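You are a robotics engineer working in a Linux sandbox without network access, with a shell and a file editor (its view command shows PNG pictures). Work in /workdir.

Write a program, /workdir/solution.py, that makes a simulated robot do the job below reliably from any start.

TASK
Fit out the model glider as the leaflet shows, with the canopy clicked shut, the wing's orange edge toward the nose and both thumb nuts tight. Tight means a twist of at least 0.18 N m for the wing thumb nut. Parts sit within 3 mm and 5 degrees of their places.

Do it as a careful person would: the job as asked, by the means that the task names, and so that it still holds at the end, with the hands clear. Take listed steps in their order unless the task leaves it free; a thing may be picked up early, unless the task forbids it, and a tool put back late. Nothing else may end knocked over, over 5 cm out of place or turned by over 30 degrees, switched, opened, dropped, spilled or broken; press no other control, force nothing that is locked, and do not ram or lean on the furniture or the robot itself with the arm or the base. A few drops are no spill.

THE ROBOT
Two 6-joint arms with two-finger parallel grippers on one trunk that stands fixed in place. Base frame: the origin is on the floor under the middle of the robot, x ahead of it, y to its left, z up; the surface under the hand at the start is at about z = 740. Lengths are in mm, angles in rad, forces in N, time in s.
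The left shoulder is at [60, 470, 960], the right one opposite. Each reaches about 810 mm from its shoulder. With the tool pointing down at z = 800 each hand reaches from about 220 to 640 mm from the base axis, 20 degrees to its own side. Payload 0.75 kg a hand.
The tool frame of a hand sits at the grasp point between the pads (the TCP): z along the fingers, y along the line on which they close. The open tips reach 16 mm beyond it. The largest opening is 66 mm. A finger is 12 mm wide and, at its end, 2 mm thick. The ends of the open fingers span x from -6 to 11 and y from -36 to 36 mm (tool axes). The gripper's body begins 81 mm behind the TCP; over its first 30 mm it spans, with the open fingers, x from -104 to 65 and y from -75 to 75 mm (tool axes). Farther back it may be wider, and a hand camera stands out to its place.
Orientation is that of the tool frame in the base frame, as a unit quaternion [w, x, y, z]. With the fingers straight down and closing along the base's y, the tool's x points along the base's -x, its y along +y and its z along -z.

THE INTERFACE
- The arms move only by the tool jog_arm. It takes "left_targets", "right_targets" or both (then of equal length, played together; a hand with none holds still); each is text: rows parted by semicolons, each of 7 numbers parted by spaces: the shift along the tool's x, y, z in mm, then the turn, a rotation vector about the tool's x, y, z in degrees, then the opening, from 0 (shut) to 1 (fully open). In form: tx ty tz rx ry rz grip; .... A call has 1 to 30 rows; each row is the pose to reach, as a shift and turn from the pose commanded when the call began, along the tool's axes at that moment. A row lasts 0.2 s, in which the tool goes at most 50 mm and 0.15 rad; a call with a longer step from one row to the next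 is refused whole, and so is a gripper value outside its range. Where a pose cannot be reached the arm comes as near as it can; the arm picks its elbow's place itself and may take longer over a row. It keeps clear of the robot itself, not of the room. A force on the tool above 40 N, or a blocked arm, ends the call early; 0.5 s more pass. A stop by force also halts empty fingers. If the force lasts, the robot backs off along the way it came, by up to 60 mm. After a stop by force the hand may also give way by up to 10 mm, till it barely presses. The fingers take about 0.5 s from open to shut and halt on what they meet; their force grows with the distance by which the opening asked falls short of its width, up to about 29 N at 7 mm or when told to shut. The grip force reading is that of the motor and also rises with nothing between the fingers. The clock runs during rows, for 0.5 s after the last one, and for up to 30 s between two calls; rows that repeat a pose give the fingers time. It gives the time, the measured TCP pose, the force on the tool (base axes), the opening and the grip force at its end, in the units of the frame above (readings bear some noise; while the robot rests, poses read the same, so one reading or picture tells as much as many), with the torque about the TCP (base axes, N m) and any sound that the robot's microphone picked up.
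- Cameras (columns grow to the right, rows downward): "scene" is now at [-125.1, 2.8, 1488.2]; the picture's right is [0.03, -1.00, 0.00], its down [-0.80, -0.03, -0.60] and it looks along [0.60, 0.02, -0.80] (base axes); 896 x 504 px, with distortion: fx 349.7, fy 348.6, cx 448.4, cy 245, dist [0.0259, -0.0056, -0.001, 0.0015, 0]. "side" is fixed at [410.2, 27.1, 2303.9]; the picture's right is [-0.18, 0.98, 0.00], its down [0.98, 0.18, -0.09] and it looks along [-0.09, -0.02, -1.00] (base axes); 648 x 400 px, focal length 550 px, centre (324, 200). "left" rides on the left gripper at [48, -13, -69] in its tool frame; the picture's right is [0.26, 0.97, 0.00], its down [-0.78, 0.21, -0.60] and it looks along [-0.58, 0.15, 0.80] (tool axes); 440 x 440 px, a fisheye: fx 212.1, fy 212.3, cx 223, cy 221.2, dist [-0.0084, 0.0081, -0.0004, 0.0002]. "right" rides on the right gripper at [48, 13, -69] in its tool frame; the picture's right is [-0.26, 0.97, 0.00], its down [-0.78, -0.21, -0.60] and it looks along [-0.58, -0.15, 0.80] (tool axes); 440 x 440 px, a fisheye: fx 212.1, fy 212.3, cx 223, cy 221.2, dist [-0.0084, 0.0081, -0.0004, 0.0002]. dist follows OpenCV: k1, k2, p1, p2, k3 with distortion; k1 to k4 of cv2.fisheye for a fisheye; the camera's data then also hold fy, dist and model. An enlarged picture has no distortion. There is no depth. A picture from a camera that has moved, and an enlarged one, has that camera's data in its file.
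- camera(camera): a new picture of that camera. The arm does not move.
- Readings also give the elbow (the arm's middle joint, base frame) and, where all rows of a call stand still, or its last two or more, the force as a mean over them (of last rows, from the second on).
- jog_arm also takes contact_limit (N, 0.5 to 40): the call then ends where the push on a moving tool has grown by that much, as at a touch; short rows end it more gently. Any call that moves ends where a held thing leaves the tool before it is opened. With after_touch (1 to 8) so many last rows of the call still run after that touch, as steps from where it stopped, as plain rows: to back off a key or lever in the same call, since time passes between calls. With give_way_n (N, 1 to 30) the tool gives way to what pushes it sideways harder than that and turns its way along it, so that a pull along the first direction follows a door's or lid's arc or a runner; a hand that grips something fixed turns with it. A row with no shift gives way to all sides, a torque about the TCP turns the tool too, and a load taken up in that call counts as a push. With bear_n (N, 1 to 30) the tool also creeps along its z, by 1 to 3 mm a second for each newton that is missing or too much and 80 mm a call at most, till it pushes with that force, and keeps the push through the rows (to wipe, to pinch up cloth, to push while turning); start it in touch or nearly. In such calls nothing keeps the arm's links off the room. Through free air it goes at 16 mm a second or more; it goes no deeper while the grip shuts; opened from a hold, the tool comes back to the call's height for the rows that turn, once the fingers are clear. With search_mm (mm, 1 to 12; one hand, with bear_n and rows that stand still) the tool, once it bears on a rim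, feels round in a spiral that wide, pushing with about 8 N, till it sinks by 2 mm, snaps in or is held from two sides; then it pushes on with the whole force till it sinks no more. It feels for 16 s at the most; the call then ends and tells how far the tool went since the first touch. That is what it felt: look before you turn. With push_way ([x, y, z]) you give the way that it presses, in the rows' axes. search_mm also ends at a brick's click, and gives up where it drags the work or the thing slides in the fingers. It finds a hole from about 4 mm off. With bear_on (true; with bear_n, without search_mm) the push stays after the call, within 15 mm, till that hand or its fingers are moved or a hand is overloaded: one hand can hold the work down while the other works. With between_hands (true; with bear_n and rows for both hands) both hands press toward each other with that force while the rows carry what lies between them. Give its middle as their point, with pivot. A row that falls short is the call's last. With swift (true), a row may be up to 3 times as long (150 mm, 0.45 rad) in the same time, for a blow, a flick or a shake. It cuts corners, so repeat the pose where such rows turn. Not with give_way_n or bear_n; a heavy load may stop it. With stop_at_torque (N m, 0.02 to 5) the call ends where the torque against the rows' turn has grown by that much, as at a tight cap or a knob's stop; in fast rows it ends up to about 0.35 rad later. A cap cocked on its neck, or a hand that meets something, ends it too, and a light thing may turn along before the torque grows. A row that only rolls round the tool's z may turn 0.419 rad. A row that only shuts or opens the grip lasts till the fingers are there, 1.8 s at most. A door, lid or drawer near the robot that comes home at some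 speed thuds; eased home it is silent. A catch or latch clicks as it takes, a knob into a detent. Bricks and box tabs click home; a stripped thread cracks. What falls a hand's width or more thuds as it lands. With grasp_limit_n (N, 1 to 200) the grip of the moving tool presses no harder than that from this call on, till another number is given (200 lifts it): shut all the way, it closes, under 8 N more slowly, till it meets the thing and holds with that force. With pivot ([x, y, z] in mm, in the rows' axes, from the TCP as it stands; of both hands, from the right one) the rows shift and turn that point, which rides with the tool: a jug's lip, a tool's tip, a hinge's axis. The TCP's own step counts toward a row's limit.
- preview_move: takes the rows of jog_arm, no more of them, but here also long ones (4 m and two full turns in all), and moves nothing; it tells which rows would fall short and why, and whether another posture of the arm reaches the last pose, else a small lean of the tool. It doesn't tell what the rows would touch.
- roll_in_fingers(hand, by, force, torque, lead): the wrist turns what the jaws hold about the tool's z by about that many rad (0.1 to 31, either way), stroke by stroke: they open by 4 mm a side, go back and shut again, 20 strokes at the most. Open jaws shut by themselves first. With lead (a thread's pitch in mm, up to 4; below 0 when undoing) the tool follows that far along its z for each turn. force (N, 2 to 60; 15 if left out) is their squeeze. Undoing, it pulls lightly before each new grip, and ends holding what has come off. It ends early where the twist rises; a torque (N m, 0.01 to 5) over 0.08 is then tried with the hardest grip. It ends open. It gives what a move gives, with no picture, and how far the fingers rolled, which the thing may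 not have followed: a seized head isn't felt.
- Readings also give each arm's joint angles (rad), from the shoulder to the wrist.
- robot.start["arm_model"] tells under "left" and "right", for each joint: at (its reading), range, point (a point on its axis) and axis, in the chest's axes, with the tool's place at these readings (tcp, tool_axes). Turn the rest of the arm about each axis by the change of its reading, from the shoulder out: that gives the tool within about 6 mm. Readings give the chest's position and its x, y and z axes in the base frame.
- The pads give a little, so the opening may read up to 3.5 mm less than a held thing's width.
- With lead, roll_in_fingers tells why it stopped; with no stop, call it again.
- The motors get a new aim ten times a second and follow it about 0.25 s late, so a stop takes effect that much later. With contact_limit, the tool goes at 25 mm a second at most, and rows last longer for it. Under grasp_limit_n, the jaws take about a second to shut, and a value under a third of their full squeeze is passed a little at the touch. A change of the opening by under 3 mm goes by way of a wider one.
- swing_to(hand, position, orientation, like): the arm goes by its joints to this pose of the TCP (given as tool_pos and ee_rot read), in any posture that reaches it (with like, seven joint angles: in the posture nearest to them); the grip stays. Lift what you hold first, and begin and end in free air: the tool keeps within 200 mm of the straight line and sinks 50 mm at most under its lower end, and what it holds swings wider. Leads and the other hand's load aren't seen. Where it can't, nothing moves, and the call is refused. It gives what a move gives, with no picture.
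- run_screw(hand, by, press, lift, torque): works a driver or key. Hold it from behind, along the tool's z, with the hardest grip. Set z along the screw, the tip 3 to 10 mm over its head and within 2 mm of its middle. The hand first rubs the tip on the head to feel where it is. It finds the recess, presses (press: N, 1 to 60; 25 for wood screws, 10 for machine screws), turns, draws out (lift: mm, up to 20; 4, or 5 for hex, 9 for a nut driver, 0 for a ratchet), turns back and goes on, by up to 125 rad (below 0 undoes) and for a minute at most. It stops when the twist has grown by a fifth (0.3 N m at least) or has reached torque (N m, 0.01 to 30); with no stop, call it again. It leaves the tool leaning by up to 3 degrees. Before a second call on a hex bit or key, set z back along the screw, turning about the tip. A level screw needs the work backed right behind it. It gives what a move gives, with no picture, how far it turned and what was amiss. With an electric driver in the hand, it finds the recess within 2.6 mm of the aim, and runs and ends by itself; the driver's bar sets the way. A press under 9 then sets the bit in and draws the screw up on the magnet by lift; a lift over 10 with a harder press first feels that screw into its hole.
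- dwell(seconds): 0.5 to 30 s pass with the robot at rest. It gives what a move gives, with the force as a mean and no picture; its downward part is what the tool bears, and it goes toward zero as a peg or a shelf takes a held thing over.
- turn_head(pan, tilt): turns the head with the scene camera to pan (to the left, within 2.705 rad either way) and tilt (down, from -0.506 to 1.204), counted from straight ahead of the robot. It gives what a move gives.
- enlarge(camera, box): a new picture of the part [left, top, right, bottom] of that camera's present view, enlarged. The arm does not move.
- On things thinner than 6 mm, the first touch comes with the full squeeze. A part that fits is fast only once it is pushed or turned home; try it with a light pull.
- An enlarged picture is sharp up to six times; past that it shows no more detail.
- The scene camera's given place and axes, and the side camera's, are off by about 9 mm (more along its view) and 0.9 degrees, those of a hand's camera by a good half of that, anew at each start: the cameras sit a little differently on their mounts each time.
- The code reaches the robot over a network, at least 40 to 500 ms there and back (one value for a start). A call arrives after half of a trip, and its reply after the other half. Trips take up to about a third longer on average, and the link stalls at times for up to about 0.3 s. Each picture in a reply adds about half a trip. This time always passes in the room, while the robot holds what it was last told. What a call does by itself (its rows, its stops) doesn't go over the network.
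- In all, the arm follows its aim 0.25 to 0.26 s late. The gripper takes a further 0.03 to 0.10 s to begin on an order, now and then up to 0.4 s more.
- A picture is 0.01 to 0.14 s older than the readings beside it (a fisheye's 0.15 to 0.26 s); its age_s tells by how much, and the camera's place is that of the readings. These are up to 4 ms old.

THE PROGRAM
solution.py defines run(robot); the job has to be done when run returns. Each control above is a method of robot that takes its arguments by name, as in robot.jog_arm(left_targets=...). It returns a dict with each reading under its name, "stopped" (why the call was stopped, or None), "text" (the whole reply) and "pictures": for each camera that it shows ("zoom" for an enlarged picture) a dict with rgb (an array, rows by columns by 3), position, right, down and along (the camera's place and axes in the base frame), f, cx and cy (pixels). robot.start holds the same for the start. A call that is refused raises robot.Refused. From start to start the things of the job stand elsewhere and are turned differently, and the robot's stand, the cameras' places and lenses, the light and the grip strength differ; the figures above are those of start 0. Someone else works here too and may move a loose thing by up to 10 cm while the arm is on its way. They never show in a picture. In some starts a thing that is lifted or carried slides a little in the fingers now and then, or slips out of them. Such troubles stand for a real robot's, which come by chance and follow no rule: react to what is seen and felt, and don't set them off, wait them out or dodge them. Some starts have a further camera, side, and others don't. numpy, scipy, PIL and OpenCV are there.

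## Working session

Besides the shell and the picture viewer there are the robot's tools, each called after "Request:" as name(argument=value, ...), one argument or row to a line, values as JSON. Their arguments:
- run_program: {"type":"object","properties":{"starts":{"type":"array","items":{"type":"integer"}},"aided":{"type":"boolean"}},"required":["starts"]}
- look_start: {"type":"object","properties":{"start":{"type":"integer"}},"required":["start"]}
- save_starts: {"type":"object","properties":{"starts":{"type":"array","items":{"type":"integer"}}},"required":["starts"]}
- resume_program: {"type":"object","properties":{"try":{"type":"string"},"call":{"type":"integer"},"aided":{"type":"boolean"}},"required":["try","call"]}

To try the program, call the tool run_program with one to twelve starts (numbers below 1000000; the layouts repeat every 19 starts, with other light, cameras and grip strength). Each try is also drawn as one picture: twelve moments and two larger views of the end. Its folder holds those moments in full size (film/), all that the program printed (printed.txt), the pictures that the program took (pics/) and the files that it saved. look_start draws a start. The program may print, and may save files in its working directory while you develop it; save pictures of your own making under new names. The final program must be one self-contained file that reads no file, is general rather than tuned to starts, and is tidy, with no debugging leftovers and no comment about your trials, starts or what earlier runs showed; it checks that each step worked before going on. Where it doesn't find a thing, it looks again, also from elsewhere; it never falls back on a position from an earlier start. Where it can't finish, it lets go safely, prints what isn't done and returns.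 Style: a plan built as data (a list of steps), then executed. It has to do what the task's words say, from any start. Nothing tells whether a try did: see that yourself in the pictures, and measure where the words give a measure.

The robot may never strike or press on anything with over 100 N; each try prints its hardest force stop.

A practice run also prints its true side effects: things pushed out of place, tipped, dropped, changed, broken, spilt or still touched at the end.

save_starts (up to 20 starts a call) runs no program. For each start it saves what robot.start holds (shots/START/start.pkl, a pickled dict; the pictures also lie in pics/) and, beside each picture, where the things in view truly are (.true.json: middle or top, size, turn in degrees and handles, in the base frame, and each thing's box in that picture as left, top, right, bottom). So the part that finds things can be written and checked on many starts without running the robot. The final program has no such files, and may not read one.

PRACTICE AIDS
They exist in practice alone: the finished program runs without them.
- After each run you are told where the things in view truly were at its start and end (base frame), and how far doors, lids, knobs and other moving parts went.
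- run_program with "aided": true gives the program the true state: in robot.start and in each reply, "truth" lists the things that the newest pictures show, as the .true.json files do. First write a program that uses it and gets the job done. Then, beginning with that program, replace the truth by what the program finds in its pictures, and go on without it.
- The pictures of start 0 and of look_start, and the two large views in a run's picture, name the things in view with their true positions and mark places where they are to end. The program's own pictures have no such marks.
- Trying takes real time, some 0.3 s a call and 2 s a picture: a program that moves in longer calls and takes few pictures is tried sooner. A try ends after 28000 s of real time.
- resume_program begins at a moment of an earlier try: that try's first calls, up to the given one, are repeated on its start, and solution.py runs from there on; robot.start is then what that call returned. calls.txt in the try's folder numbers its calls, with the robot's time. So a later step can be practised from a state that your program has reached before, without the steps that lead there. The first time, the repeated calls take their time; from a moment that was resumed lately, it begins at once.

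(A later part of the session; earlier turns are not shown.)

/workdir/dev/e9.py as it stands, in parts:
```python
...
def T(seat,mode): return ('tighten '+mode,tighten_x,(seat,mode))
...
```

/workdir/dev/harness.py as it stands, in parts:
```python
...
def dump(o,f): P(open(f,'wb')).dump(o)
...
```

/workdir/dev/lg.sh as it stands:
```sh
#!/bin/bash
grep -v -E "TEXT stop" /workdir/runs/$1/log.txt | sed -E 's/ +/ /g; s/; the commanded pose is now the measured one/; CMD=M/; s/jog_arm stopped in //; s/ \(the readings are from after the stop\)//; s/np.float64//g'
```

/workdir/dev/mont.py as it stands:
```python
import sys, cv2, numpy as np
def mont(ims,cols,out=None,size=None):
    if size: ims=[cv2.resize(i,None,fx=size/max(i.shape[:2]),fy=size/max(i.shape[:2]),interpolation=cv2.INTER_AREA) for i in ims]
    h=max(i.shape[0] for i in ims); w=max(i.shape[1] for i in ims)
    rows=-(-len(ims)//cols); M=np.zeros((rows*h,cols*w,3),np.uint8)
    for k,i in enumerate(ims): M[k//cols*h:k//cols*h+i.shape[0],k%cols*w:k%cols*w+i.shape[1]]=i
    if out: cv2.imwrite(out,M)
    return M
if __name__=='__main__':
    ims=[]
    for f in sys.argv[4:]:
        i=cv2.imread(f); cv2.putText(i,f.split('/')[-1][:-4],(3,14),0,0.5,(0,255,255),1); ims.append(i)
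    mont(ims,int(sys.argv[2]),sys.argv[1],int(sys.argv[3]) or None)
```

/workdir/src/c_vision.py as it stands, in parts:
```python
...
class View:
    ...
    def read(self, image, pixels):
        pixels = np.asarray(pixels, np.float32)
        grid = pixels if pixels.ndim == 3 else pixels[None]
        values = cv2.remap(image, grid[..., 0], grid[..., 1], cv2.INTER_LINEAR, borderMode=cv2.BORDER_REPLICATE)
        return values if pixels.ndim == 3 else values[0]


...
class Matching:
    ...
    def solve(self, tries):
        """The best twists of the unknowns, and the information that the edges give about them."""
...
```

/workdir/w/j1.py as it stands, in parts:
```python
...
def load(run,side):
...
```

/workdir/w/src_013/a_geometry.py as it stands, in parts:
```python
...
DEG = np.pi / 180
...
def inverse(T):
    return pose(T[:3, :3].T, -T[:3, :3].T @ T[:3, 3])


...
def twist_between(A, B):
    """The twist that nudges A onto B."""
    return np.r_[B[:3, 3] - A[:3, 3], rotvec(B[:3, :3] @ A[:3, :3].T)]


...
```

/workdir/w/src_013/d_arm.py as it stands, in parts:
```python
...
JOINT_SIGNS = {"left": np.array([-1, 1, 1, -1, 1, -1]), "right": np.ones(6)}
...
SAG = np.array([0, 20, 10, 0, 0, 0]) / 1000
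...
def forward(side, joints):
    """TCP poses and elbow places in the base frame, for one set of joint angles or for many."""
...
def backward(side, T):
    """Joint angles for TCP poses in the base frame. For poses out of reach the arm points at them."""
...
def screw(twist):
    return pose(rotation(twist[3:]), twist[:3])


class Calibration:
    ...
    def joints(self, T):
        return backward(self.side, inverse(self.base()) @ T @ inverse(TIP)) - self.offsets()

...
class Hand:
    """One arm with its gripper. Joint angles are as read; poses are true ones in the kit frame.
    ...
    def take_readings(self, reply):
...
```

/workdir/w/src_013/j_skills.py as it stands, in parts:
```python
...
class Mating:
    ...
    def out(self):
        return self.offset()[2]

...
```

```bash
cd /workdir; cat dev/ld.py; cat > w/k1.py <<'E'
exec(open('/workdir/dev/ld.py').read())
import pickle
def jac(side,q):
    T0=forward(side,q)[0]
    return np.array([twist_between(T0,T) for T in forward(side,q+1e-6*np.eye(6))[0]]).T/1e-6
def series(run,side):
    calls=pickle.load(open(f'/workdir/runs/{run}/calls.pkl','rb'))
    class R: start=pickle.load(open('/workdir/shots/0/start.pkl','rb'))
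    h=Hand(R,side,[]); D=np.eye(4); seg=0; out=[]
    for n,name,k,r in calls:
        if side+'_targets' not in k: continue
        rows=np.array([x.split() for x in k[side+'_targets'].split(';')],float)
        h.take_readings(r)
        if r['stopped'] or 'bear_n' in k: seg+=1; D=np.eye(4); tag='S' if r['stopped'] else 'B'
        else: D=D@screw(np.r_[rows[-1,:3],rows[-1,3:6]*DEG]); tag=''
        J=jac(side,h.joints); tau=-(J.T@np.r_[h.force,h.torque*1000])/1000
        out.append((n,seg,D.copy(),h.joints.copy(),tau,tag,side+'_mean force' in r,h.gap))
    return out
if __name__=='__main__':
  from scipy.optimize import least_squares
  for run,side in (('013_start4','left'),('013_start12','left'),('013_start12','right'),('013_start7','right'),('013_start9','right')):
    S=series(run,side)
    segs={}
    for s in S: segs.setdefault(s[1],[]).append(s)
    for g,ss in segs.items():
        if len(ss)<25: continue
        ss=ss[:60]
        q=np.array([s[3] for s in ss]); tau=np.array([s[4] for s in ss]); D=np.array([s[2] for s in ss])
        A0=forward(side,q[0]-SAG)[0]@inverse(D[0])
        def lead(x): return backward(side,A0@screw(np.r_[x[:3],x[3:6]*DEG])@D)+SAG-q
        def res(x): return ((lead(x)-tau/x[6:12]-x[12:18]/1000)*1000).ravel()
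        f=least_squares(lambda x:np.r_[res(x),x[12:18]*.3],np.r_[np.zeros(6),80,80,80,20,20,20,np.zeros(6)],loss='soft_l1',f_scale=2)
        print(run,side,g,len(ss),'K',f.x[6:12].round(0),'c',f.x[12:].round(1),'res',res(f.x).reshape(-1,6).std(0).round(1),'lead sd',(lead(f.x).std(0)*1000).round(1))
E
python3 w/k1.py
```

```text
# offline: src + harness in one namespace
import sys,glob,os
sys.path.insert(0,'/workdir/dev')
for f in sorted(glob.glob('/workdir/src/*.py'))+['/workdir/dev/harness.py']: exec(compile(open(f).read(),f,'exec'))
from mont import mont
def log(*a): print(*[round(x,2) if isinstance(x,float) else x for x in a])
def pic(f):
    d=json.load(open(f[:-4]+'.json')); d['rgb']=cv2.imread(f)[...,::-1].copy(); return d
def replay_zoom(d,view):
    zs=[f for f in sorted(glob.glob(d+'/pics/*_zoom.json')) if np.linalg.norm(np.array(json.load(open(f))['position'])-view.given[:3,3])<.45]
    zs=[f[:-5]+'.png' for f in zs]
    def zoom(world,hand,v,point,span):
        c=View(pic(zs.pop(0) if len(zs)>1 else zs[0])); c.T,c.masks=v.T@inverse(v.given)@c.given,v.masks; World.lastzoom=c; return c
    World.zoom=zoom; return len(zs)
013_start4 left 0 60 K [3.09e+02 6.03e+02 2.66e+02 1.93e+08 2.32e+08 1.90e+01] c [ 0.   3.9  0.8 -1.7  2.1  2.3] res [ 4.3 10.2  9.4  3.3  5.4  5.4] lead sd [ 4.6 10.4 12.2  3.3  5.4  7.1]
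013_start4 left 1 60 K [ 116.  241.  474.  107. 1012.   28.] c [ 0.   0.5  2.1  3.7 -1.1  0.7] res [6.4 9.8 6.4 4.  5.2 4. ] lead sd [ 9.2 13.4  8.6  4.9  5.4  4.8]
013_start4 left 2 32 K [113. 243. 459. 381. 309.  19.] c [ -0.   -1.7  14.3 -13.  -17.6  12.5] res [3.5 7.7 5.4 4.7 6.7 5. ] lead sd [ 4.4 17.8  7.3  4.7  8.3  6.2]
013_start12 left 0 37 K [     314.     1849.      444. 27627737. 72106696.       19.] c [0.  1.6 3.4 0.9 4.6 2.4] res [2.9 6.5 5.3 3.4 3.5 3.2] lead sd [3.1 6.6 7.6 3.4 3.5 5.8]
013_start12 left 1 60 K [ 104. 1528.  302.  106. 6704.   21.] c [-0.  11.5  0.7  2.7  3.5 -0.2] res [5.9 7.9 5.2 4.5 3.9 3.9] lead sd [8.2 8.1 9.8 5.2 3.9 6. ]
013_start12 right 0 60 K [3.10e+02 1.11e+04 3.17e+02 1.70e+02 1.52e+08 1.90e+01] c [ 0.  12.9  2.9  0.9  2.   1.9] res [3.2 7.3 4.2 2.3 4.3 3.4] lead sd [3.4 7.3 8.8 2.6 4.3 5.7]
013_start7 right 0 60 K [1.23e+02 1.89e+02 3.99e+02 3.67e+02 3.01e+08 2.20e+01] c [ 0.  -0.3 -2.9 -5.6  4.   3. ] res [2.6 8.6 5.  2.1 4.4 3.3] lead sd [ 3.5 10.8  7.2  2.2  4.4  5.2]
013_start7 right 1 54 K [ 275.  436.  835.  211. 1043.   18.] c [-0.   1.8  3.8 -4.1 49.  -5.2] res [2.7 7.6 3.7 2.3 2.8 3.3] lead sd [3.  7.8 4.8 2.4 3.1 6.6]
013_start7 right 4 60 K [ 243.  210.  485.  278. 1182.   16.] c [0.  1.1 2.4 0.3 8.2 1.4] res [2.8 8.1 3.3 2.  3.1 3.1] lead sd [ 3.1 10.   5.4  2.1  3.2  6.6]
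013_start9 right 0 33 K [ 203.  247.  809.  203. 1084.   19.] c [ 0.   0.   5.2 -7.3 -0.9  1.9] res [ 3.2 10.   9.1  4.1  5.9  6.1] lead sd [ 3.6 17.  10.1  4.3  5.9  6.9]
013_start9 right 1 30 K [4.90e+02 4.12e+02 4.53e+02 2.52e+02 3.01e+08 2.90e+01] c [ 0.   6.8  0.3 -2.7 -2.1  0.4] res [ 2.9 12.7  8.8  2.2  5.7  3.6] lead sd [ 3.  13.1 11.   2.2  5.7  4.8]
```

```bash
cd /workdir; cat > w/k2.py <<'E'
__name__='x'
exec(open('/workdir/w/k1.py').read())
run,side=sys.argv[1:3]; lo,hi=int(sys.argv[3]),int(sys.argv[4])
S=series(run,side)
from scipy.optimize import least_squares
segs={}
for s in S: segs.setdefault(s[1],[]).append(s)
for g,ss in segs.items():
    q=np.array([s[3] for s in ss]); D=np.array([s[2] for s in ss])
    A0=forward(side,q[0]-SAG)[0]@inverse(D[0])
    def lead(x): return backward(side,A0@screw(np.r_[x[:3],x[3:6]*DEG])@D)+SAG-q
    f=least_squares(lambda x:(lead(x)*1000).ravel(),np.zeros(6),loss='soft_l1',f_scale=3); L=lead(f.x)*1000
    for s,l in zip(ss,L):
        if lo<=s[0]<=hi: print(s[0],s[5],'lead',l.round(0),'tau',s[4].round(2),'m' if s[6] else '',s[7])
E
python3 w/k2.py 013_start4 left 380 430
```

```text
382  lead [-2. 24. -7.  5.  9.  5.] tau [-0.5   1.05  1.35 -0.05  0.32  0.11]  65.9
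385  lead [ -0.  14. -18.  -2.  13.   0.] tau [-0.45 -0.56 -2.97 -0.36 -1.64 -0.14]  48.0
386  lead [ 2.  8. 11. -1. -7.  8.] tau [ 0.16  0.51 -0.47  0.18 -0.49  0.11]  48.0
388  lead [-5.  8.  2.  8.  2. -8.] tau [ 0.17  0.21 -1.56 -0.01 -0.87 -0.07]  48.0
389  lead [ 3.  4.  1. -1.  2. -0.] tau [-0.02 -0.47 -2.78 -0.07 -1.39 -0.05]  48.0
390  lead [  2. -12.   4.   1.   2.   3.] tau [-0.13 -1.69 -0.73 -0.01  0.06  0.07]  48.0
391  lead [ 1. -9.  4.  1.  2.  3.] tau [ 0.08 -0.02  0.93  0.11  0.61  0.07] m 25.0
392  lead [  1. -10.  -3.   1.   5.   3.] tau [-0.19 -2.18 -1.84 -0.07 -0.24  0.02]  25.0
393  lead [-2.  3.  4.  3.  6.  3.] tau [ 0.15  0.41 -0.36  0.11 -0.65  0.1 ]  25.0
396  lead [-5.  5.  3.  1.  0. -7.] tau [ 0.07  0.69 -0.33  0.06 -0.74 -0.11]  25.0
397  lead [-4.  5. -0.  2.  3. -5.] tau [-0.29  0.38 -0.13 -0.09 -0.41 -0.09]  25.0
400  lead [ 2. 10. -7. -5. 10. 13.] tau [ 0.06  1.32  0.32 -0.   -0.44  0.05]  25.0
401  lead [ 6.  8. -3. -3.  5.  8.] tau [ 0.52  0.33 -0.68  0.19 -0.86  0.08]  25.0
402  lead [-1.  5. -3.  6.  8. -5.] tau [-0.45  1.04  0.75 -0.1   0.12  0.01]  25.0
403  lead [ -0. -20.   2.   2.   9.  -2.] tau [-0.04  0.59  3.26  0.01  2.78 -0.06]  25.0
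404  lead [ 1. 12. -5.  2.  2. -2.] tau [ 0.04  0.15 -1.92 -0.   -1.96 -0.05] m 25.0
407 B lead [35.  9. 16. 17. 11. -6.] tau [ 0.24  4.07  2.17  0.38 -0.03  0.32] m 25.0
410  lead [35. 13. 15. 18.  8. -8.] tau [ 2.85  6.78  6.41  1.17  2.52 -0.01] m 25.0
413  lead [39. 15.  5. 15. 13.  0.] tau [2.85 4.7  3.71 1.16 1.24 0.07]  25.0
414  lead [16.  9.  3. 10.  7.  0.] tau [1.64 2.94 2.29 0.71 0.66 0.01] m 49.6
415  lead [  1. -15. -24.   5.  12.   0.] tau [ 0.16 -3.42 -1.85  0.19  0.09  0.1 ]  49.0
416  lead [  1. -13. -10.   1.   3.   0.] tau [ 0.17 -2.52 -1.74  0.07 -0.38  0.03] m 65.9
419  lead [ -5. -28.  19.   1.  -8.  -7.] tau [-0.72  1.21  4.34 -0.31  3.42 -0.1 ]  0.0
421  lead [-6.  3.  6.  1. -2. -5.] tau [ 0.34  0.95  0.36  0.03 -0.08 -0.09]  0.0
422  lead [-0.  5. -1. -2. -0.  4.] tau [ 0.08  0.04 -1.24 -0.01 -1.1   0.13]  0.0
423  lead [ 0. 15. -1. -4. -2.  6.] tau [-0.01  3.55  1.12  0.01 -0.7   0.04] m 0.0
424  lead [  0.  18.   6.  -4. -12.   6.] tau [ 0.04  5.06  1.87  0.05 -0.97 -0.03] m 0.0
425  lead [-0. -8.  0.  2. -2. -1.] tau [-0.15 -0.19 -1.24 -0.09 -0.99  0.04]  0.0
426  lead [ -1. -18. -21.  -0.   9.  -2.] tau [-0.1  -2.72 -1.6  -0.05 -0.02 -0.03]  0.0
427  lead [ -1. -14. -13.  -0.   2.  -2.] tau [ 0.12 -2.59 -1.68  0.03 -0.29 -0.03] m 65.9
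430  lead [-7.  8. -1.  2.  5. -3.] tau [-0.38  1.83  1.52 -0.1   0.42 -0.1 ]  0.0
```

```bash
cd /workdir; cat > w/k3.py <<'E'
__name__='x'
exec(open('/workdir/w/k1.py').read().replace("out.append((n,seg,D.copy(),h.joints.copy(),tau,tag,side+'_mean force' in r,h.gap))","out.append((n,seg,D.copy(),h.joints.copy(),tau,tag,side+'_mean force' in r,h.gap,J,np.array(r[side+'_wrist_force']),h.torque,h.force))"))
from scipy.optimize import least_squares
rows=[]
for run in ('013_start4','013_start12','013_start7','013_start9','013_start6','013_start3'):
  for side in ('left','right'):
    segs={}
    for s in series(run,side): segs.setdefault(s[1],[]).append(s)
    for g,ss in segs.items():
        if len(ss)<15: continue
        for a in range(0,len(ss)-14,30):
            s2=ss[a:a+30]
            q=np.array([s[3] for s in s2]); D=np.array([s[2] for s in s2])
            A0=forward(side,q[0]-SAG)[0]@inverse(D[0])
            def lead(x): return backward(side,A0@screw(np.r_[x[:3],x[3:6]*DEG])@D)+SAG-q
            f=least_squares(lambda x:(lead(x)*1000).ravel(),np.zeros(6),loss='soft_l1',f_scale=3); L=lead(f.x)
            rows+=[(l*JOINT_SIGNS[side],s[8]*JOINT_SIGNS[side],s[9] if s[5] else s[11],s[10],run,side,s[0],s[6]) for s,l in zip(s2,L) if s[5]!='S']
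pickle.dump(rows,open('/workdir/w/k3.pkl','wb'))
E
python3 w/k3.py; cat > w/k4.py <<'E'
import pickle,numpy as np
np.set_printoptions(precision=2,suppress=True,linewidth=200)
from scipy.optimize import least_squares
rows=pickle.load(open('/workdir/w/k3.pkl','rb'))
L=np.array([r[0] for r in rows]);J=np.array([r[1] for r in rows]);F=np.array([r[2] for r in rows]);T=np.array([r[3] for r in rows]);m=np.array([r[7] for r in rows])
J=J.copy();J[:,:3]/=1000
print(len(L),F.std(0),T.std(0))
def tryit(name,M,Yv):
    A=M*L[:,None,:]; A=np.concatenate([A,M*0.01],2).reshape(-1,12); y=Yv.ravel()
    f=least_squares(lambda k:A@k-y,np.zeros(12),loss='soft_l1',f_scale=Yv.std()/3); r=(A@f.x-y).reshape(-1,3)
    print(name,f.x,'res',r.std(0),np.median(np.abs(r),0),'mean-rows',r[m].std(0))
JT=np.swapaxes(J,1,2)
tryit('V1',-np.linalg.inv(JT)[:,:3],F)
tryit('V2',-np.linalg.pinv(JT[:,:,:3]),F)
tryit('V3',-np.concatenate([np.linalg.inv(JT[:,:3,:3]),np.zeros((len(L),3,3))],2),F)
for s in (.03,.1,.3,1):
  for d in (.01,.05,.1):
    W=np.diag([1,1,1,s,s,s]); A=JT@W
    M=-(W@np.linalg.solve(np.swapaxes(A,1,2)@A+d*d*np.eye(6),np.swapaxes(A,1,2)))
    tryit('D %s %s'%(s,d),M[:,:3],F)
tryit('T1',-np.linalg.inv(JT)[:,3:],T)
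tryit('T2',-np.linalg.pinv(JT[:,:,3:]),T)
tryit('T3',-np.concatenate([np.zeros((len(L),3,3)),np.linalg.inv(JT[:,3:,3:])],2),T)
E
python3 w/k4.py
```

```text
1526 [5.49 4.52 3.47] [0.1  0.11 0.15]
V1 [ 35.08 102.11  94.15 -24.47 -61.56   4.25  15.85   5.78  -5.1  -22.04  -2.43 -11.91] res [3.94 3.32 2.62] [2.47 1.51 1.26] mean-rows [3.4  3.63 3.81]
V2 [  58.49  123.33  261.84   88.89  134.59 3784.59   17.55   54.49  -51.7   -33.34   42.38    0.  ] res [3.85 3.36 3.09] [2.45 1.64 1.49] mean-rows [3.33 3.49 3.37]
V3 [  38.29   98.95  113.88  -22.33 -193.9   294.61    2.23   27.11    6.88    0.      0.      0.  ] res [4.05 3.48 3.12] [2.74 1.62 1.89] mean-rows [3.43 3.62 3.62]
D 0.03 0.01 [ 39.33 121.92 117.69   9.55 -49.22   4.18  17.53   8.63  -4.06 -24.32   0.5  -11.18] res [3.96 3.36 2.44] [2.54 1.57 1.12] mean-rows [3.4  3.57 3.41]
D 0.03 0.05 [ 55.98 130.31 238.66  83.28 143.02  30.35   5.24  64.52 -34.58 -60.96  50.58 136.27] res [3.84 3.31 3.11] [2.42 1.54 1.4 ] mean-rows [3.32 3.45 3.3 ]
D 0.03 0.1 [ 60.32 136.25 286.06  93.89 157.88  80.8    2.32  69.51 -66.16 -66.84  64.31 508.05] res [3.87 3.35 2.97] [2.48 1.63 1.41] mean-rows [3.35 3.47 3.21]
D 0.1 0.01 [ 35.51 106.1   97.54 -22.93 -61.76   4.13  16.94   5.81  -5.07 -23.    -1.86 -12.74] res [3.93 3.32 2.58] [2.48 1.51 1.23] mean-rows [3.39 3.61 3.75]
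D 0.1 0.05 [ 44.67 133.36 145.75  41.09  -2.22   6.88  14.53  18.68  -1.01 -28.17   2.4   -3.66] res [3.99 3.4  2.49] [2.62 1.54 1.13] mean-rows [3.43 3.57 3.16]
D 0.1 0.1 [ 58.4  145.17 225.01  82.78 127.18  17.12   6.55  65.46  -9.35 -51.77  43.23  50.67] res [3.9  3.33 2.97] [2.55 1.55 1.28] mean-rows [3.35 3.46 3.13]
D 0.3 0.01 [ 35.19 103.32  95.15 -24.36 -61.63   4.24  16.2    5.69  -5.19 -22.3   -2.39 -12.23] res [3.93 3.32 2.61] [2.48 1.51 1.25] mean-rows [3.4  3.63 3.8 ]
D 0.3 0.05 [ 38.55 122.04 116.24 -18.12 -61.34   3.82  18.1    6.22  -6.99 -22.33  -1.29 -13.52] res [3.9  3.3  2.48] [2.5  1.52 1.16] mean-rows [3.39 3.55 3.55]
D 0.3 0.1 [ 47.95 147.01 163.39  17.37 -40.73   4.49  20.91  19.52  -2.21 -28.38   7.21 -13.63] res [3.97 3.36 2.39] [2.6  1.56 1.11] mean-rows [3.43 3.54 3.19]
D 1 0.01 [ 35.16 102.97  94.87 -24.49 -61.61   4.25  16.08   5.7   -5.19 -22.19  -2.43 -12.14] res [3.93 3.32 2.62] [2.47 1.51 1.25] mean-rows [3.4  3.63 3.8 ]
D 1 0.05 [ 37.48 117.92 110.91 -24.12 -62.15   4.12  17.35   5.68  -7.29 -21.45  -2.18 -13.31] res [3.89 3.28 2.51] [2.49 1.5  1.19] mean-rows [3.39 3.57 3.63]
D 1 0.1 [ 44.98 143.72 151.31 -22.17 -59.72   4.07  21.21   8.69 -10.24 -23.3   -1.52 -16.42] res [3.91 3.29 2.41] [2.53 1.54 1.12] mean-rows [3.41 3.5  3.35]
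T1 [-4.62 -4.64  3.22  0.48  0.72  6.28 -3.67 -2.9   3.13 -0.28  0.7   1.75] res [0.1  0.11 0.13] [0.07 0.07 0.06] mean-rows [0.12 0.14 0.2 ]
T2 [  1.2  -10.05 -11.48   2.88   4.28  17.99   0.58  11.06 -20.66   0.13  -3.77   3.89] res [0.1  0.1  0.13] [0.06 0.06 0.06] mean-rows [0.12 0.14 0.19]
T3 [  0.   -22.89   6.     2.64   3.41   9.08  -6.03  -0.     0.     0.16  -5.5    1.73] res [0.1  0.11 0.13] [0.07 0.07 0.06] mean-rows [0.12 0.15 0.19]
```

```bash
cd /workdir; for d in runs/013_* runs/012_* runs/011_*; do dev/lg.sh $(basename $d) 2>/dev/null | awk -v D=$(basename $d) '/=====/{t=$4} /line_up/{lu=$0; n=0} / look \[/{lk=$0} /feel_for_mouth/{print D,t; print "   ",lu; print "   ",lk; print "   ",$0}' ; done | cut -c1-110 | head -120; echo; for d in runs/013_*; do dev/lg.sh $(basename $d) | grep -c line_up; done | xargs
```

```text
013_start0 ballast
    [107 258] line_up [0.2 -0.1 14.4] rot [3.3 -0.6 0.1] F [-7.2 8 10.3]
    [110 260] look [-0.5 4.6 18.9] rot [8 -0.9 1.1] F [-11.5 13.7 20]
    [111 279] feel_for_mouth [-3.9 5.8 18.8] rot [8.1 -1.5 2.5] F [-0.7 2.2 7.3]
013_start1 nut
    [58 106] line_up [0.4 -0.1 15.7] rot [-0.3 -0.3 -0.1] F [14.6 10.4 -1.4]
    [61 110] look [1.9 0.8 14] rot [-0.1 -0.5 0.1] F [-10.7 -7.8 3.6]
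    [62 118] feel_for_mouth [-2.7 -1.1 4.6] rot [0.5 -0.9 0] F [0.5 0.6 6.8]
013_start1 sensor
    [385 749] line_up [0.2 -0.3 10.9] rot [0.2 0.5 -0.1] F [-5.5 -1.9 0.8]
    [388 752] look [2.1 -1 6.2] rot [0.3 0.2 0.2] F [0.2 0.8 3.3]
    [389 767] feel_for_mouth [-0.7 -7.6 -77.7] rot [-0.2 0.7 -0.3] F [-2.3 -0.3 3.2]
013_start1 sensor
    [400 786] line_up [-0.4 0.2 7.5] rot [1.4 -0.8 -0.1] F [-6 -1.6 0.9]
    [403 788] look [2 0.5 7.9] rot [1.6 -1.3 0] F [1.5 1.2 3]
    [404 804] feel_for_mouth [-0.2 -6 -76.2] rot [1 -1 -0.5] F [-4 -1.2 3.5]
013_start1 sensor
    [415 824] line_up [0.2 -0.3 11.2] rot [0.1 0.3 0.1] F [6.6 2.2 -2.2]
    [418 828] look [0.9 0.4 6.3] rot [0.9 -0.3 0.6] F [-1.2 -0.2 3]
    [419 843] feel_for_mouth [-1.5 -4.7 -76.1] rot [0.5 0.1 0.3] F [-1.8 -0.2 3.2]
013_start11 sensor
    [70 108] line_up [-0.2 0.6 10.2] rot [-0.1 0.8 0.2] F [-2.6 -3.8 -2.7]
    [73 112] look [2.7 0.9 1.7] rot [-0.3 0.9 -0.2] F [-4.9 -4.4 1.6]
    [74 127] feel_for_mouth [-11.7 3.3 -81.5] rot [-0.9 9.5 -1.2] F [-7.2 -5.3 4.1]
013_start11 sensor
    [85 142] line_up [-0.5 -0.8 10.7] rot [0.2 -0.1 0.3] F [-6.5 -5.8 0.4]
    [88 143] look [3.8 1.6 8.5] rot [0.8 -0.6 0.1] F [-1.3 -1.3 2.6]
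    [89 159] feel_for_mouth [-9.5 6.3 -77.1] rot [1.8 7 -0.1] F [-5.1 -3.9 4]
013_start11 sensor
    [100 175] line_up [-0.4 0.3 9.8] rot [0.5 0.7 0] F [-7.9 -5.4 1.1]
    [103 177] look [3.5 0.6 4.6] rot [0.3 0.3 0.3] F [-1.4 -0.7 2.4]
    [104 192] feel_for_mouth [-12.1 5.6 -79] rot [0.1 7.1 3] F [-3.4 -1.9 4.7]
013_start11 sensor
    [115 209] line_up [1.8 0.7 13.2] rot [1 -0.1 0.2] F [2.7 1.4 2.1]
    [118 211] look [2.6 1 5.5] rot [1 0.3 0.2] F [2.6 3 2.6]
    [119 221] feel_for_mouth [-10 6.5 -74.4] rot [0.9 3.4 1.3] F [-1.2 -1.2 4.8]
013_start11 sensor
    [193 336] line_up [-0.7 0.2 9.8] rot [1 0.6 0.4] F [-9 -3.4 2.4]
    [196 338] look [2.1 1.4 2.3] rot [1.3 0.3 -0.1] F [-3.8 -1.6 2.3]
    [197 352] feel_for_mouth [-5.4 3.7 -77.2] rot [1.6 0.8 0.1] F [-9 -4 4.5]
013_start12 ballast
    [211 487] line_up [-0.7 -0.1 7.6] rot [1.1 4 0.1] F [4.9 -8.3 1]
    [214 489] look [-1 1.1 6.8] rot [0.4 3.5 0.2] F [-3.3 5.1 1.6]
    [215 508] feel_for_mouth [-1.4 -3.3 0.2] rot [0.2 2.5 1.1] F [0.5 -0.7 6.9]
013_start12 canopy
    [975 1885] line_up [-0.5 0.6 8.6] rot [-0.3 1.3 0.1] F [-2.6 4.6 -4]
    [978 1888] look [1.9 -0.3 7] rot [-0.6 1.4 0.4] F [-2.6 4 6.5]
    [979 1897] feel_for_mouth [-0.9 -2.8 -0.6] rot [-4.3 -0.7 0.5] F [0.2 1.1 7.4]
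013_start14 nut
    [58 103] line_up [-0.2 0 17.7] rot [0.4 0.8 0.6] F [6.3 8.6 -2.6]
    [61 106] look [2.3 0.8 14.3] rot [0.2 1.7 0] F [-9.3 -11.3 5.3]
    [62 115] feel_for_mouth [-3.2 -4 5] rot [0.6 -0.4 1.2] F [3.9 5.2 7.1]
013_start19 nut
    [58 105] line_up [-0.5 0.2 16.5] rot [-0.3 0.6 0.1] F [2.5 4.2 -4.8]
    [61 109] look [2.7 0.8 14.9] rot [-0.2 0.1 -0.1] F [0.1 -0.1 3.1]
    [62 121] feel_for_mouth [-0.9 -1.2 5.9] rot [0.7 -0.6 0.4] F [1 2 7.5]
013_start19 nut
    [105 226] line_up [-0.2 -0.9 16.4] rot [-0.6 0 0.2] F [4 8.1 -3.7]
    [108 230] look [1.1 -0.6 14.1] rot [0.1 -0.6 -0.3] F [0.2 1.1 4.1]
    [109 248] feel_for_mouth [-0.3 0.6 5] rot [0.2 -0.8 0.1] F [0.2 1 7.7]
013_start4 battery
    [403 978] line_up [-0.1 -0.4 8.5] rot [-0.8 1.4 -0.1] F [9 -11.3 -1.3]
    [406 981] look [-0.7 -1 6.2] rot [-0.5 1.2 0.2] F [-6 7.3 2.1]
    [407 1001] feel_for_mouth [0.1 -0.3 -0.4] rot [-1.4 -0.4 2.3] F [0.9 0.5 7.5]
013_start4 logger
    [514 1177] line_up [0 -0.2 11.8] rot [-2.1 -1.2 0] F [7.2 -11.4 4.9]
    [517 1179] look [-0.7 -1.4 11.5] rot [-2.9 -1.6 0.2] F [-0.7 1.2 8.2]
    [518 1185] feel_for_mouth [0.7 -1.6 4.8] rot [-2.9 -1.9 0.3] F [2.4 -2.6 6.6]
013_start4 canopy
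    [569 1261] line_up [0.4 2.4 7.2] rot [-1.5 1.5 0.2] F [8.8 -8.8 -3.3]
    [572 1265] look [-0.7 3.3 6.6] rot [-1.8 1.6 0.1] F [2.7 -0.3 5.5]
    [573 1270] feel_for_mouth [0.6 0.4 -0.6] rot [-1.6 0.8 -0.2] F [1.7 0.1 5.5]
013_start6 logger
    [286 596] line_up [0.2 -0.7 10.1] rot [0.4 -0.3 0.1] F [-4.7 5 0.8]
    [289 598] look [2.7 -1.2 8.6] rot [0 -0.3 0.2] F [-7.9 9.7 5]
    [290 604] feel_for_mouth [-1.3 -1.6 1.1] rot [-0.8 -0.5 0.2] F [0.1 -0.5 6.8]
013_start6 canopy
    [321 639] line_up [0.3 0.5 9.5] rot [0.4 0.7 0] F [8.1 -12.5 -2]
    [324 642] look [2.6 0.8 7.6] rot [0.2 0.8 0] F [-4.2 4.8 6.2]
    [325 651] feel_for_mouth [-2.8 0.7 -0.3] rot [0 0.2 0.1] F [-0.1 0.4 7.3]
013_start7 nut
    [230 424] line_up [-0.4 0.2 16.4] rot [-0.2 -0.1 0.4] F [-4.9 -4.5 0.9]
    [233 426] look [-0.3 -1.8 14.8] rot [-0.8 0 -0.3] F [-8.2 -9.8 5.7]
    [234 445] feel_for_mouth [-0.3 0.3 4.3] rot [0.6 -1 -0.6] F [-0.3 -0.1 7.8]
013_start8 nose
    [75 120] line_up [0 -0.7 25.5] rot [-1 0.1 -0.1] F [6.3 -5.4 -4.1]
    [78 122] look [-0.1 -0.9 23.3] rot [-1.1 -0.5 -0.1] F [4.8 -1.6 -3.3]
    [79 128] feel_for_mouth [0.6 -1.8 14.2] rot [-0.3 -0.5 1] F [-5 9.6 -3.3]
013_start8 fin
    [164 260] line_up [-0.4 0.1 13.2] rot [0.3 0.9 -0.1] F [-7.5 -4.8 -0.4]
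    [167 262] look [1.2 0.6 10.4] rot [0.3 1.2 -0.1] F [-3.8 -3 5.9]
    [168 268] feel_for_mouth [-0.3 1.1 -0.6] rot [0.2 1.1 -0.2] F [-3.4 -2 7.3]
013_start9 nose
    [81 125] line_up [0.5 0.5 27.1] rot [0.9 0.6 -0.1] F [-4.9 2.7 1.2]
    [84 127] look [0 0.4 22.7] rot [0.4 0.1 0.1] F [-7.7 5 1.4]
    [85 147] feel_for_mouth [-2.8 1 -3.8] rot [3 1.4 2.8] F [-4.2 11.4 1.5]
013_start9 tailplane
    [129 217] line_up [1.4 1.1 23.9] rot [0 1.5 -0.2] F [-14.9 -11.1 -0.5]
    [132 219] look [5.4 2.9 19.9] rot [-0.1 1.3 -0.1] F [-11.5 -9.1 2.6]
    [133 238] feel_for_mouth [5.3 6 19.9] rot [0 0.8 0.6] F [-0.5 -0.5 7.5]
013_start9 fin
    [189 317] line_up [1 0.4 13.5] rot [0 1 -0.1] F [13.6 9.9 -1.3]
    [192 320] look [1.4 2.4 12.3] rot [0.3 1 -0.1] F [-10.2 -6.9 4.3]
    [193 329] feel_for_mouth [-3.2 -2.2 -0.1] rot [1 0.7 0.3] F [2.2 2 7.4]
011_start0 ballast
    
    [94 136] look [ 1.77 -2.22 9.83] rot [0.64 0.53 0.01] F [ 1. -2.4 -4. ]
    [95 152] feel_for_mouth [16.69 -4.02 7.1 ] rot [-1.15 -0.78 -0.33] F [-0.2 -0.6 6.4]
011_start0 ballast
    
    [138 203] look [ 0.49 -1.63 6.06] rot [-1.24 -0.6 0.35] F [-6.8 6.5 2.9]
    [139 209] feel_for_mouth [ 0.02 2.37 -0.6 ] rot [-1.17 -0.07 0.11] F [-3.6 3.4 6.6]
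011_start0 battery
    
    [204 293] look [-0.83 -1.59 11.5 ] rot [-1.63 -1.01 -0.21] F [ 3.9 -4.3 -1. ]
    [205 299] feel_for_mouth [-0.76 -3.22 -2.19] rot [-1.7 -1.33 -0.42] F [ 0.2 -0.1 5.3]
011_start0 logger
    
    [273 388] look [ 0.23 -1.67 13.74] rot [-6.64 0.98 1.14] F [ 3.5 -5.4 -1.2]
    [274 408] feel_for_mouth [7.33 2.72 7.07] rot [-8.36 -0.22 0.53] F [-0.7 -2.2 7.4]

1 6 7 3 1 2 1 5 4 2 4 5
```

```bash
cd /workdir; cat > w/k5.py <<'E'
import pickle,glob,re,collections
c=collections.Counter(); ex={}
for f in sorted(glob.glob('/workdir/runs/*/calls.pkl')):
    try: calls=pickle.load(open(f,'rb'))
    except Exception as e: continue
    for x in calls:
        if len(x)!=4: continue
        n,name,k,r=x
        if name!='jog_arm': continue
        opts=tuple(sorted(a for a in k if 'targets' not in a))
        if not opts and not r['stopped']: continue
        t=' | '.join(l for l in r['text'].split('\n') if not l.startswith(('t:','left_','right_','chest','head')))
        key=(opts,re.sub(r'-?[\d.]+','#',t)); c[key]+=1; ex[key]=(f.split('/')[3],n)
for k,v in c.items(): print(v,ex[k],k)
E
python3 w/k5.py
```

```text
10 ('013_start8', 79) (('bear_n', 'push_way', 'search_mm'), "left joints allow a turn about the tool's z of: [#, #] | the left tool went since the first touch: [#, #, #] | stopped in row # (left hand): it sank and bears again, or is held from two sides; the commanded pose is now the measured one")
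9 ('013_start9', 85) (('bear_n', 'push_way', 'search_mm'), "left joints allow a turn about the tool's z of: [#, #] | the left tool went since the first touch: [#, #, #]")
2 ('009_start0', 74) ((), "left joints allow a turn about the tool's z of: [#, #] | stops so far: #, the hardest at # N | stopped in row # (left hand): the force on the tool passed its limit at # N (the readings are from after the stop); the commanded pose is now the measured one")
1 ('009_start0', 120) (('bear_n', 'push_way', 'search_mm'), "left joints allow a turn about the tool's z of: [#, #] | the left tool went since the first touch: [#, #, #] | heard: snap | stops so far: #, the hardest at # N | stopped in row # (left hand): it sank and bears again, or is held from two sides; the commanded pose is now the measured one")
1 ('009_start0', 167) (('bear_n', 'push_way', 'search_mm'), "left joints allow a turn about the tool's z of: [#, #] | the left tool went since the first touch: [#, #, #] | stops so far: #, the hardest at # N | stopped in row # (left hand): it sank and bears again, or is held from two sides; the commanded pose is now the measured one")
12 ('013_start9', 193) (('bear_n', 'push_way', 'search_mm'), "right joints allow a turn about the tool's z of: [#, #] | the right tool went since the first touch: [#, #, #] | stopped in row # (right hand): it sank and bears again, or is held from two sides; the commanded pose is now the measured one")
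6 ('013_start9', 133) (('bear_n', 'push_way', 'search_mm'), "right joints allow a turn about the tool's z of: [#, #] | the right tool went since the first touch: [#, #, #]")
6 ('009_start27', 140) ((), "right joints allow a turn about the tool's z of: [#, #] | stops so far: #, the hardest at # N | stopped in row # (right hand): the force on the tool passed its limit at # N (the readings are from after the stop); the commanded pose is now the measured one")
1 ('009_start19', 185) (('bear_n', 'push_way', 'search_mm'), "right joints allow a turn about the tool's z of: [#, #] | stops so far: #, the hardest at # N")
2 ('009_start27', 213) (('bear_n', 'push_way', 'search_mm'), "right joints allow a turn about the tool's z of: [#, #] | the right tool went since the first touch: [#, #, #] | stops so far: #, the hardest at # N | stopped in row # (right hand): it sank and bears again, or is held from two sides; the commanded pose is now the measured one")
180 ('010_start8', 92) (('tag',), "left joints allow a turn about the tool's z of: [#, #] | right joints allow a turn about the tool's z of: [#, #]")
390 ('012_start8', 132) (('off',), "left joints allow a turn about the tool's z of: [#, #] | right joints allow a turn about the tool's z of: [#, #]")
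102 ('013_start7', 338) (('stop_at_torque',), "right joints allow a turn about the tool's z of: [#, #]")
4 ('013_start11', 197) (('bear_n', 'push_way', 'search_mm'), "right joints allow a turn about the tool's z of: [#, #]")
3 ('013_start6', 325) (('bear_n', 'push_way', 'search_mm'), "left joints allow a turn about the tool's z of: [#, #] | the left tool went since the first touch: [#, #, #] | heard: snap | stopped in row # (left hand): it sank and bears again, or is held from two sides; the commanded pose is now the measured one")
32 ('013_start14', 253) (('stop_at_torque',), "left joints allow a turn about the tool's z of: [#, #]")
12 ('013_start7', 555) (('stop_at_torque',), "right joints allow a turn about the tool's z of: [#, #] | stopped in row # (right hand): the torque grew by the amount asked; the commanded pose is now the measured one")
8 ('013_start7', 577) ((), "right joints allow a turn about the tool's z of: [#, #] | stopped in row # (right hand): the held thing left the tool; the commanded pose is now the measured one")
```

```bash
cd /workdir; for d in runs/013_*; do dev/lg.sh $(basename $d) | grep -B3 -A2 "held thing left" | cut -c1-170; done | head -70
```

```text
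[367 718] step tz 0.744 T [.07 -.14 .74] F [-5.5 -6 -1] roll -1.105 p [-34.7 -17.4 93.6] gap 20.6 None
[368 719] step tz 0.710 T [.09 .13 .71] F [-4.2 -5.5 -0.5] roll -1.047 p [-35 -17.6 93.6] gap 20.6 None
[369 721] step tz 0.120 T [-.23 .23 .13] F [-2.9 -4.8 4.1] roll -0.977 p [-33.9 -23.1 93.7] gap 8.4 None
[370 723] STOPPED row 3 (right hand): the held thing left the tool; CMD=M
[370 723] step tz 0.001 T [.08 .05 .00] F [-2.7 -3.4 3.7] roll -0.922 p [-34.1 -21.6 93.8] gap 0.0 stopped in row 3 (right hand): the held thing left the tool; CMD=M
[371 723] see r d [-0.1 -0.1 0.1 0 0 0] fus [-19.4 -12.4 -6.7] sup 0.36
[372 725] relaxed tz -0.003 T [-.02 .11 .00] F [3.2 3.7 0.4] roll -0.922 p [-34.2 -21.8 93.8] gap 0.0
--
[399 764] step tz 0.628 T [.06 .16 .63] F [5.1 2.5 3.1] roll -0.953 p [-44.2 -10.1 94.1] gap 21.0 None
[400 766] step tz 0.058 T [-.01 .07 .06] F [2.7 1.2 2.6] roll -0.885 p [-46.1 -10.9 93.7] gap 8.5 None
[401 768] step tz 0.153 T [.07 -.07 .15] F [1 -1.7 2.9] roll -0.836 p [-46.1 -10.8 93.6] gap 8.0 None
[402 769] STOPPED row 3 (right hand): the held thing left the tool; CMD=M
[402 769] step tz -0.088 T [.11 .03 -.09] F [-1.9 -3.5 2.9] roll -0.785 p [-47.9 -10.4 93.7] gap 0.0 stopped in row 3 (right hand): the held thing left the tool; CMD=M
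[403 769] see r d [0 0.2 0.2 0.1 0 0] fus [-29.5 1 -25.2] sup 0.72
[404 771] relaxed tz -0.023 T [-.03 .12 -.02] F [6.6 7.1 0.6] roll -0.787 p [-48.4 -10.9 93.9] gap 0.0
--
[426 803] step tz 0.121 T [-.28 .08 .13] F [2.4 -0.1 4] roll -0.901 p [-43.8 -4.2 94] gap 9.1 None
[427 804] step tz 0.071 T [.04 .01 .07] F [0.5 -2.3 3.3] roll -0.848 p [-44.5 -4.7 94] gap 8.4 None
[428 806] step tz 0.224 T [.14 -.01 .22] F [0.1 -3.4 3.2] roll -0.799 p [-44.9 -4.7 94.1] gap 7.9 None
[429 807] STOPPED row 3 (right hand): the held thing left the tool; CMD=M
[429 807] step tz 0.031 T [.06 .03 .03] F [0.2 -2.3 3.4] roll -0.750 p [-46.8 -3.7 94.1] gap 0.0 stopped in row 3 (right hand): the held thing left the tool; CMD=M
[430 807] see r d [0.1 -0.6 0.1 -0.1 0 0] fus [-28.1 6 -26.5] sup 0.7
[431 809] relaxed tz 0.046 T [-.05 .14 .05] F [6.3 6.2 1.3] roll -0.750 p [-46.7 -4.4 94] gap 0.0
--
[457 844] step tz 0.335 T [.15 -.08 .33] F [-3.8 -8 0.2] roll -0.887 p [-45.1 5.8 95] gap 22.3 None
[458 845] step tz 0.474 T [.12 -.04 .47] F [-2.4 -6.8 1.5] roll -0.838 p [-45.9 5.3 95] gap 21.4 None
[459 846] step tz 0.659 T [.05 .13 .66] F [-3.8 -7.9 0.2] roll -0.789 p [-47.6 8.1 94.8] gap 21.4 None
[460 848] STOPPED row 3 (right hand): the held thing left the tool; CMD=M
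[460 848] step tz -0.012 T [-.01 .10 -.01] F [-1.6 -3.7 1.3] roll -0.726 p [-47.5 8.3 94.7] gap 0.0 stopped in row 3 (right hand): the held thing left the tool; CMD=M
[461 848] see r d [0 0 0.2 0 0 0] fus [-33.3 16.4 -33] sup 0.72
[462 850] relaxed tz -0.019 T [.03 .00 -.02] F [1.7 3.3 -0.6] roll -0.726 p [-47.6 8.2 94.9] gap 0.0
--
[485 881] step tz 0.378 T [.00 .10 .38] F [1.2 -1.9 2.2] roll -0.857 p [-47 16.9 93.5] gap 19.3 None
[486 882] step tz 0.625 T [-.03 .21 .63] F [4.2 2.7 3] roll -0.817 p [-48.5 17.3 93.6] gap 19.1 None
[487 883] step tz 0.663 T [-.11 .21 .67] F [5.7 5 2.7] roll -0.768 p [-49.5 19.8 93.7] gap 19.1 None
[488 884] STOPPED row 2 (right hand): the held thing left the tool; CMD=M
[488 884] step tz -0.112 T [-.01 .08 -.11] F [-1.9 -2.7 -0.2] roll -0.735 p [-48.2 18.9 94.1] gap 0.0 stopped in row 2 (right hand): the held thing left the tool; CMD=M
[489 884] see r d [-0.4 0.1 0.2 0 0.1 -0.1] fus [-36 25.1 -36.6] sup 0.72
[490 886] relaxed tz -0.116 T [-.20 .07 -.11] F [6.5 7.7 4] roll -0.747 p [-48.5 19 94.2] gap 0.0
--
[513 917] step tz 0.313 T [-.24 .00 .32] F [0.6 -1.8 2.9] roll -0.820 p [-49.7 27.3 95.2] gap 20.2 None
[514 919] step tz 0.265 T [.13 -.06 .26] F [-3.2 -7.2 0.7] roll -0.771 p [-50 26.8 95.5] gap 20.0 None
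[515 920] step tz 0.559 T [-.26 .22 .57] F [2.4 1.3 3.8] roll -0.731 p [-50.5 27.2 95.4] gap 19.3 None
[516 921] STOPPED row 3 (right hand): the held thing left the tool; CMD=M
[516 921] step tz -0.056 T [.14 .00 -.06] F [-2.4 -5.3 0] roll -0.663 p [-50.6 28 95.1] gap 0.0 stopped in row 3 (right hand): the held thing left the tool; CMD=M
[517 921] see r d [-0.1 0.2 0.3 0 0 0] fus [-36.6 32.4 -39.7] sup 0.71
[518 923] relaxed tz 0.022 T [.09 .05 .02] F [1.5 0.9 -0.7] roll -0.663 p [-50.7 28.1 95.5] gap 0.0
--
[541 954] step tz 0.288 T [-.09 -.06 .29] F [-0.9 -4.1 2] roll -0.726 p [-51.6 36.8 95.4] gap 21.0 None
[542 956] step tz 0.279 T [-.04 -.03 .28] F [-1 -4.6 1.9] roll -0.663 p [-52 36.7 95.4] gap 20.9 None
[543 957] step tz 0.480 T [-.27 .12 .49] F [1.2 -1.6 2.3] roll -0.621 p [-52.5 36.7 95.5] gap 20.3 None
[544 958] STOPPED row 3 (right hand): the held thing left the tool; CMD=M
[544 958] step tz 0.024 T [.15 -.02 .02] F [-1.7 -4.8 1.3] roll -0.557 p [-52.4 37.1 95.6] gap 0.0 stopped in row 3 (right hand): the held thing left the tool; CMD=M
[545 958] see r d [-0.1 0.1 0.1 0 0 0] fus [-40.4 39.7 -43.7] sup 0.7
[546 960] relaxed tz 0.051 T [.07 .06 .05] F [-0.4 -1 0.3] roll -0.555 p [-52.5 37.2 95.9] gap 0.0
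--
[574 997] step tz 0.728 T [.02 .16 .73] F [-1.3 -3.9 0.3] roll -0.337 p [-59.1 52.3 93.8] gap 20.5 None
[575 999] step tz 0.673 T [.25 .23 .67] F [-4.3 -8.2 -1.4] roll -0.281 p [-59.8 52.3 93.8] gap 20.5 None
[576 1000] step tz 0.162 T [.00 -.16 .16] F [-7.4 -11.6 1.9] roll -0.220 p [-61.9 49.7 94.3] gap 8.0 None
[577 1001] STOPPED row 3 (right hand): the held thing left the tool; CMD=M
[577 1001] step tz -0.018 T [.03 -.08 -.02] F [-8.8 -12.4 1.7] roll -0.161 p [-63.4 50.7 94.4] gap 0.0 stopped in row 3 (right hand): the held thing left the tool; CMD=M
[578 1001] see r d [-0.3 -0.1 0.3 0 0.1 0] fus [-50.8 42 -45.2] sup 0.4
[579 1004] relaxed tz 0.014 T [-.16 .07 .02] F [4.5 7.9 2.6] roll -0.161 p [-63.5 50.9 94.7] gap 0.0
```

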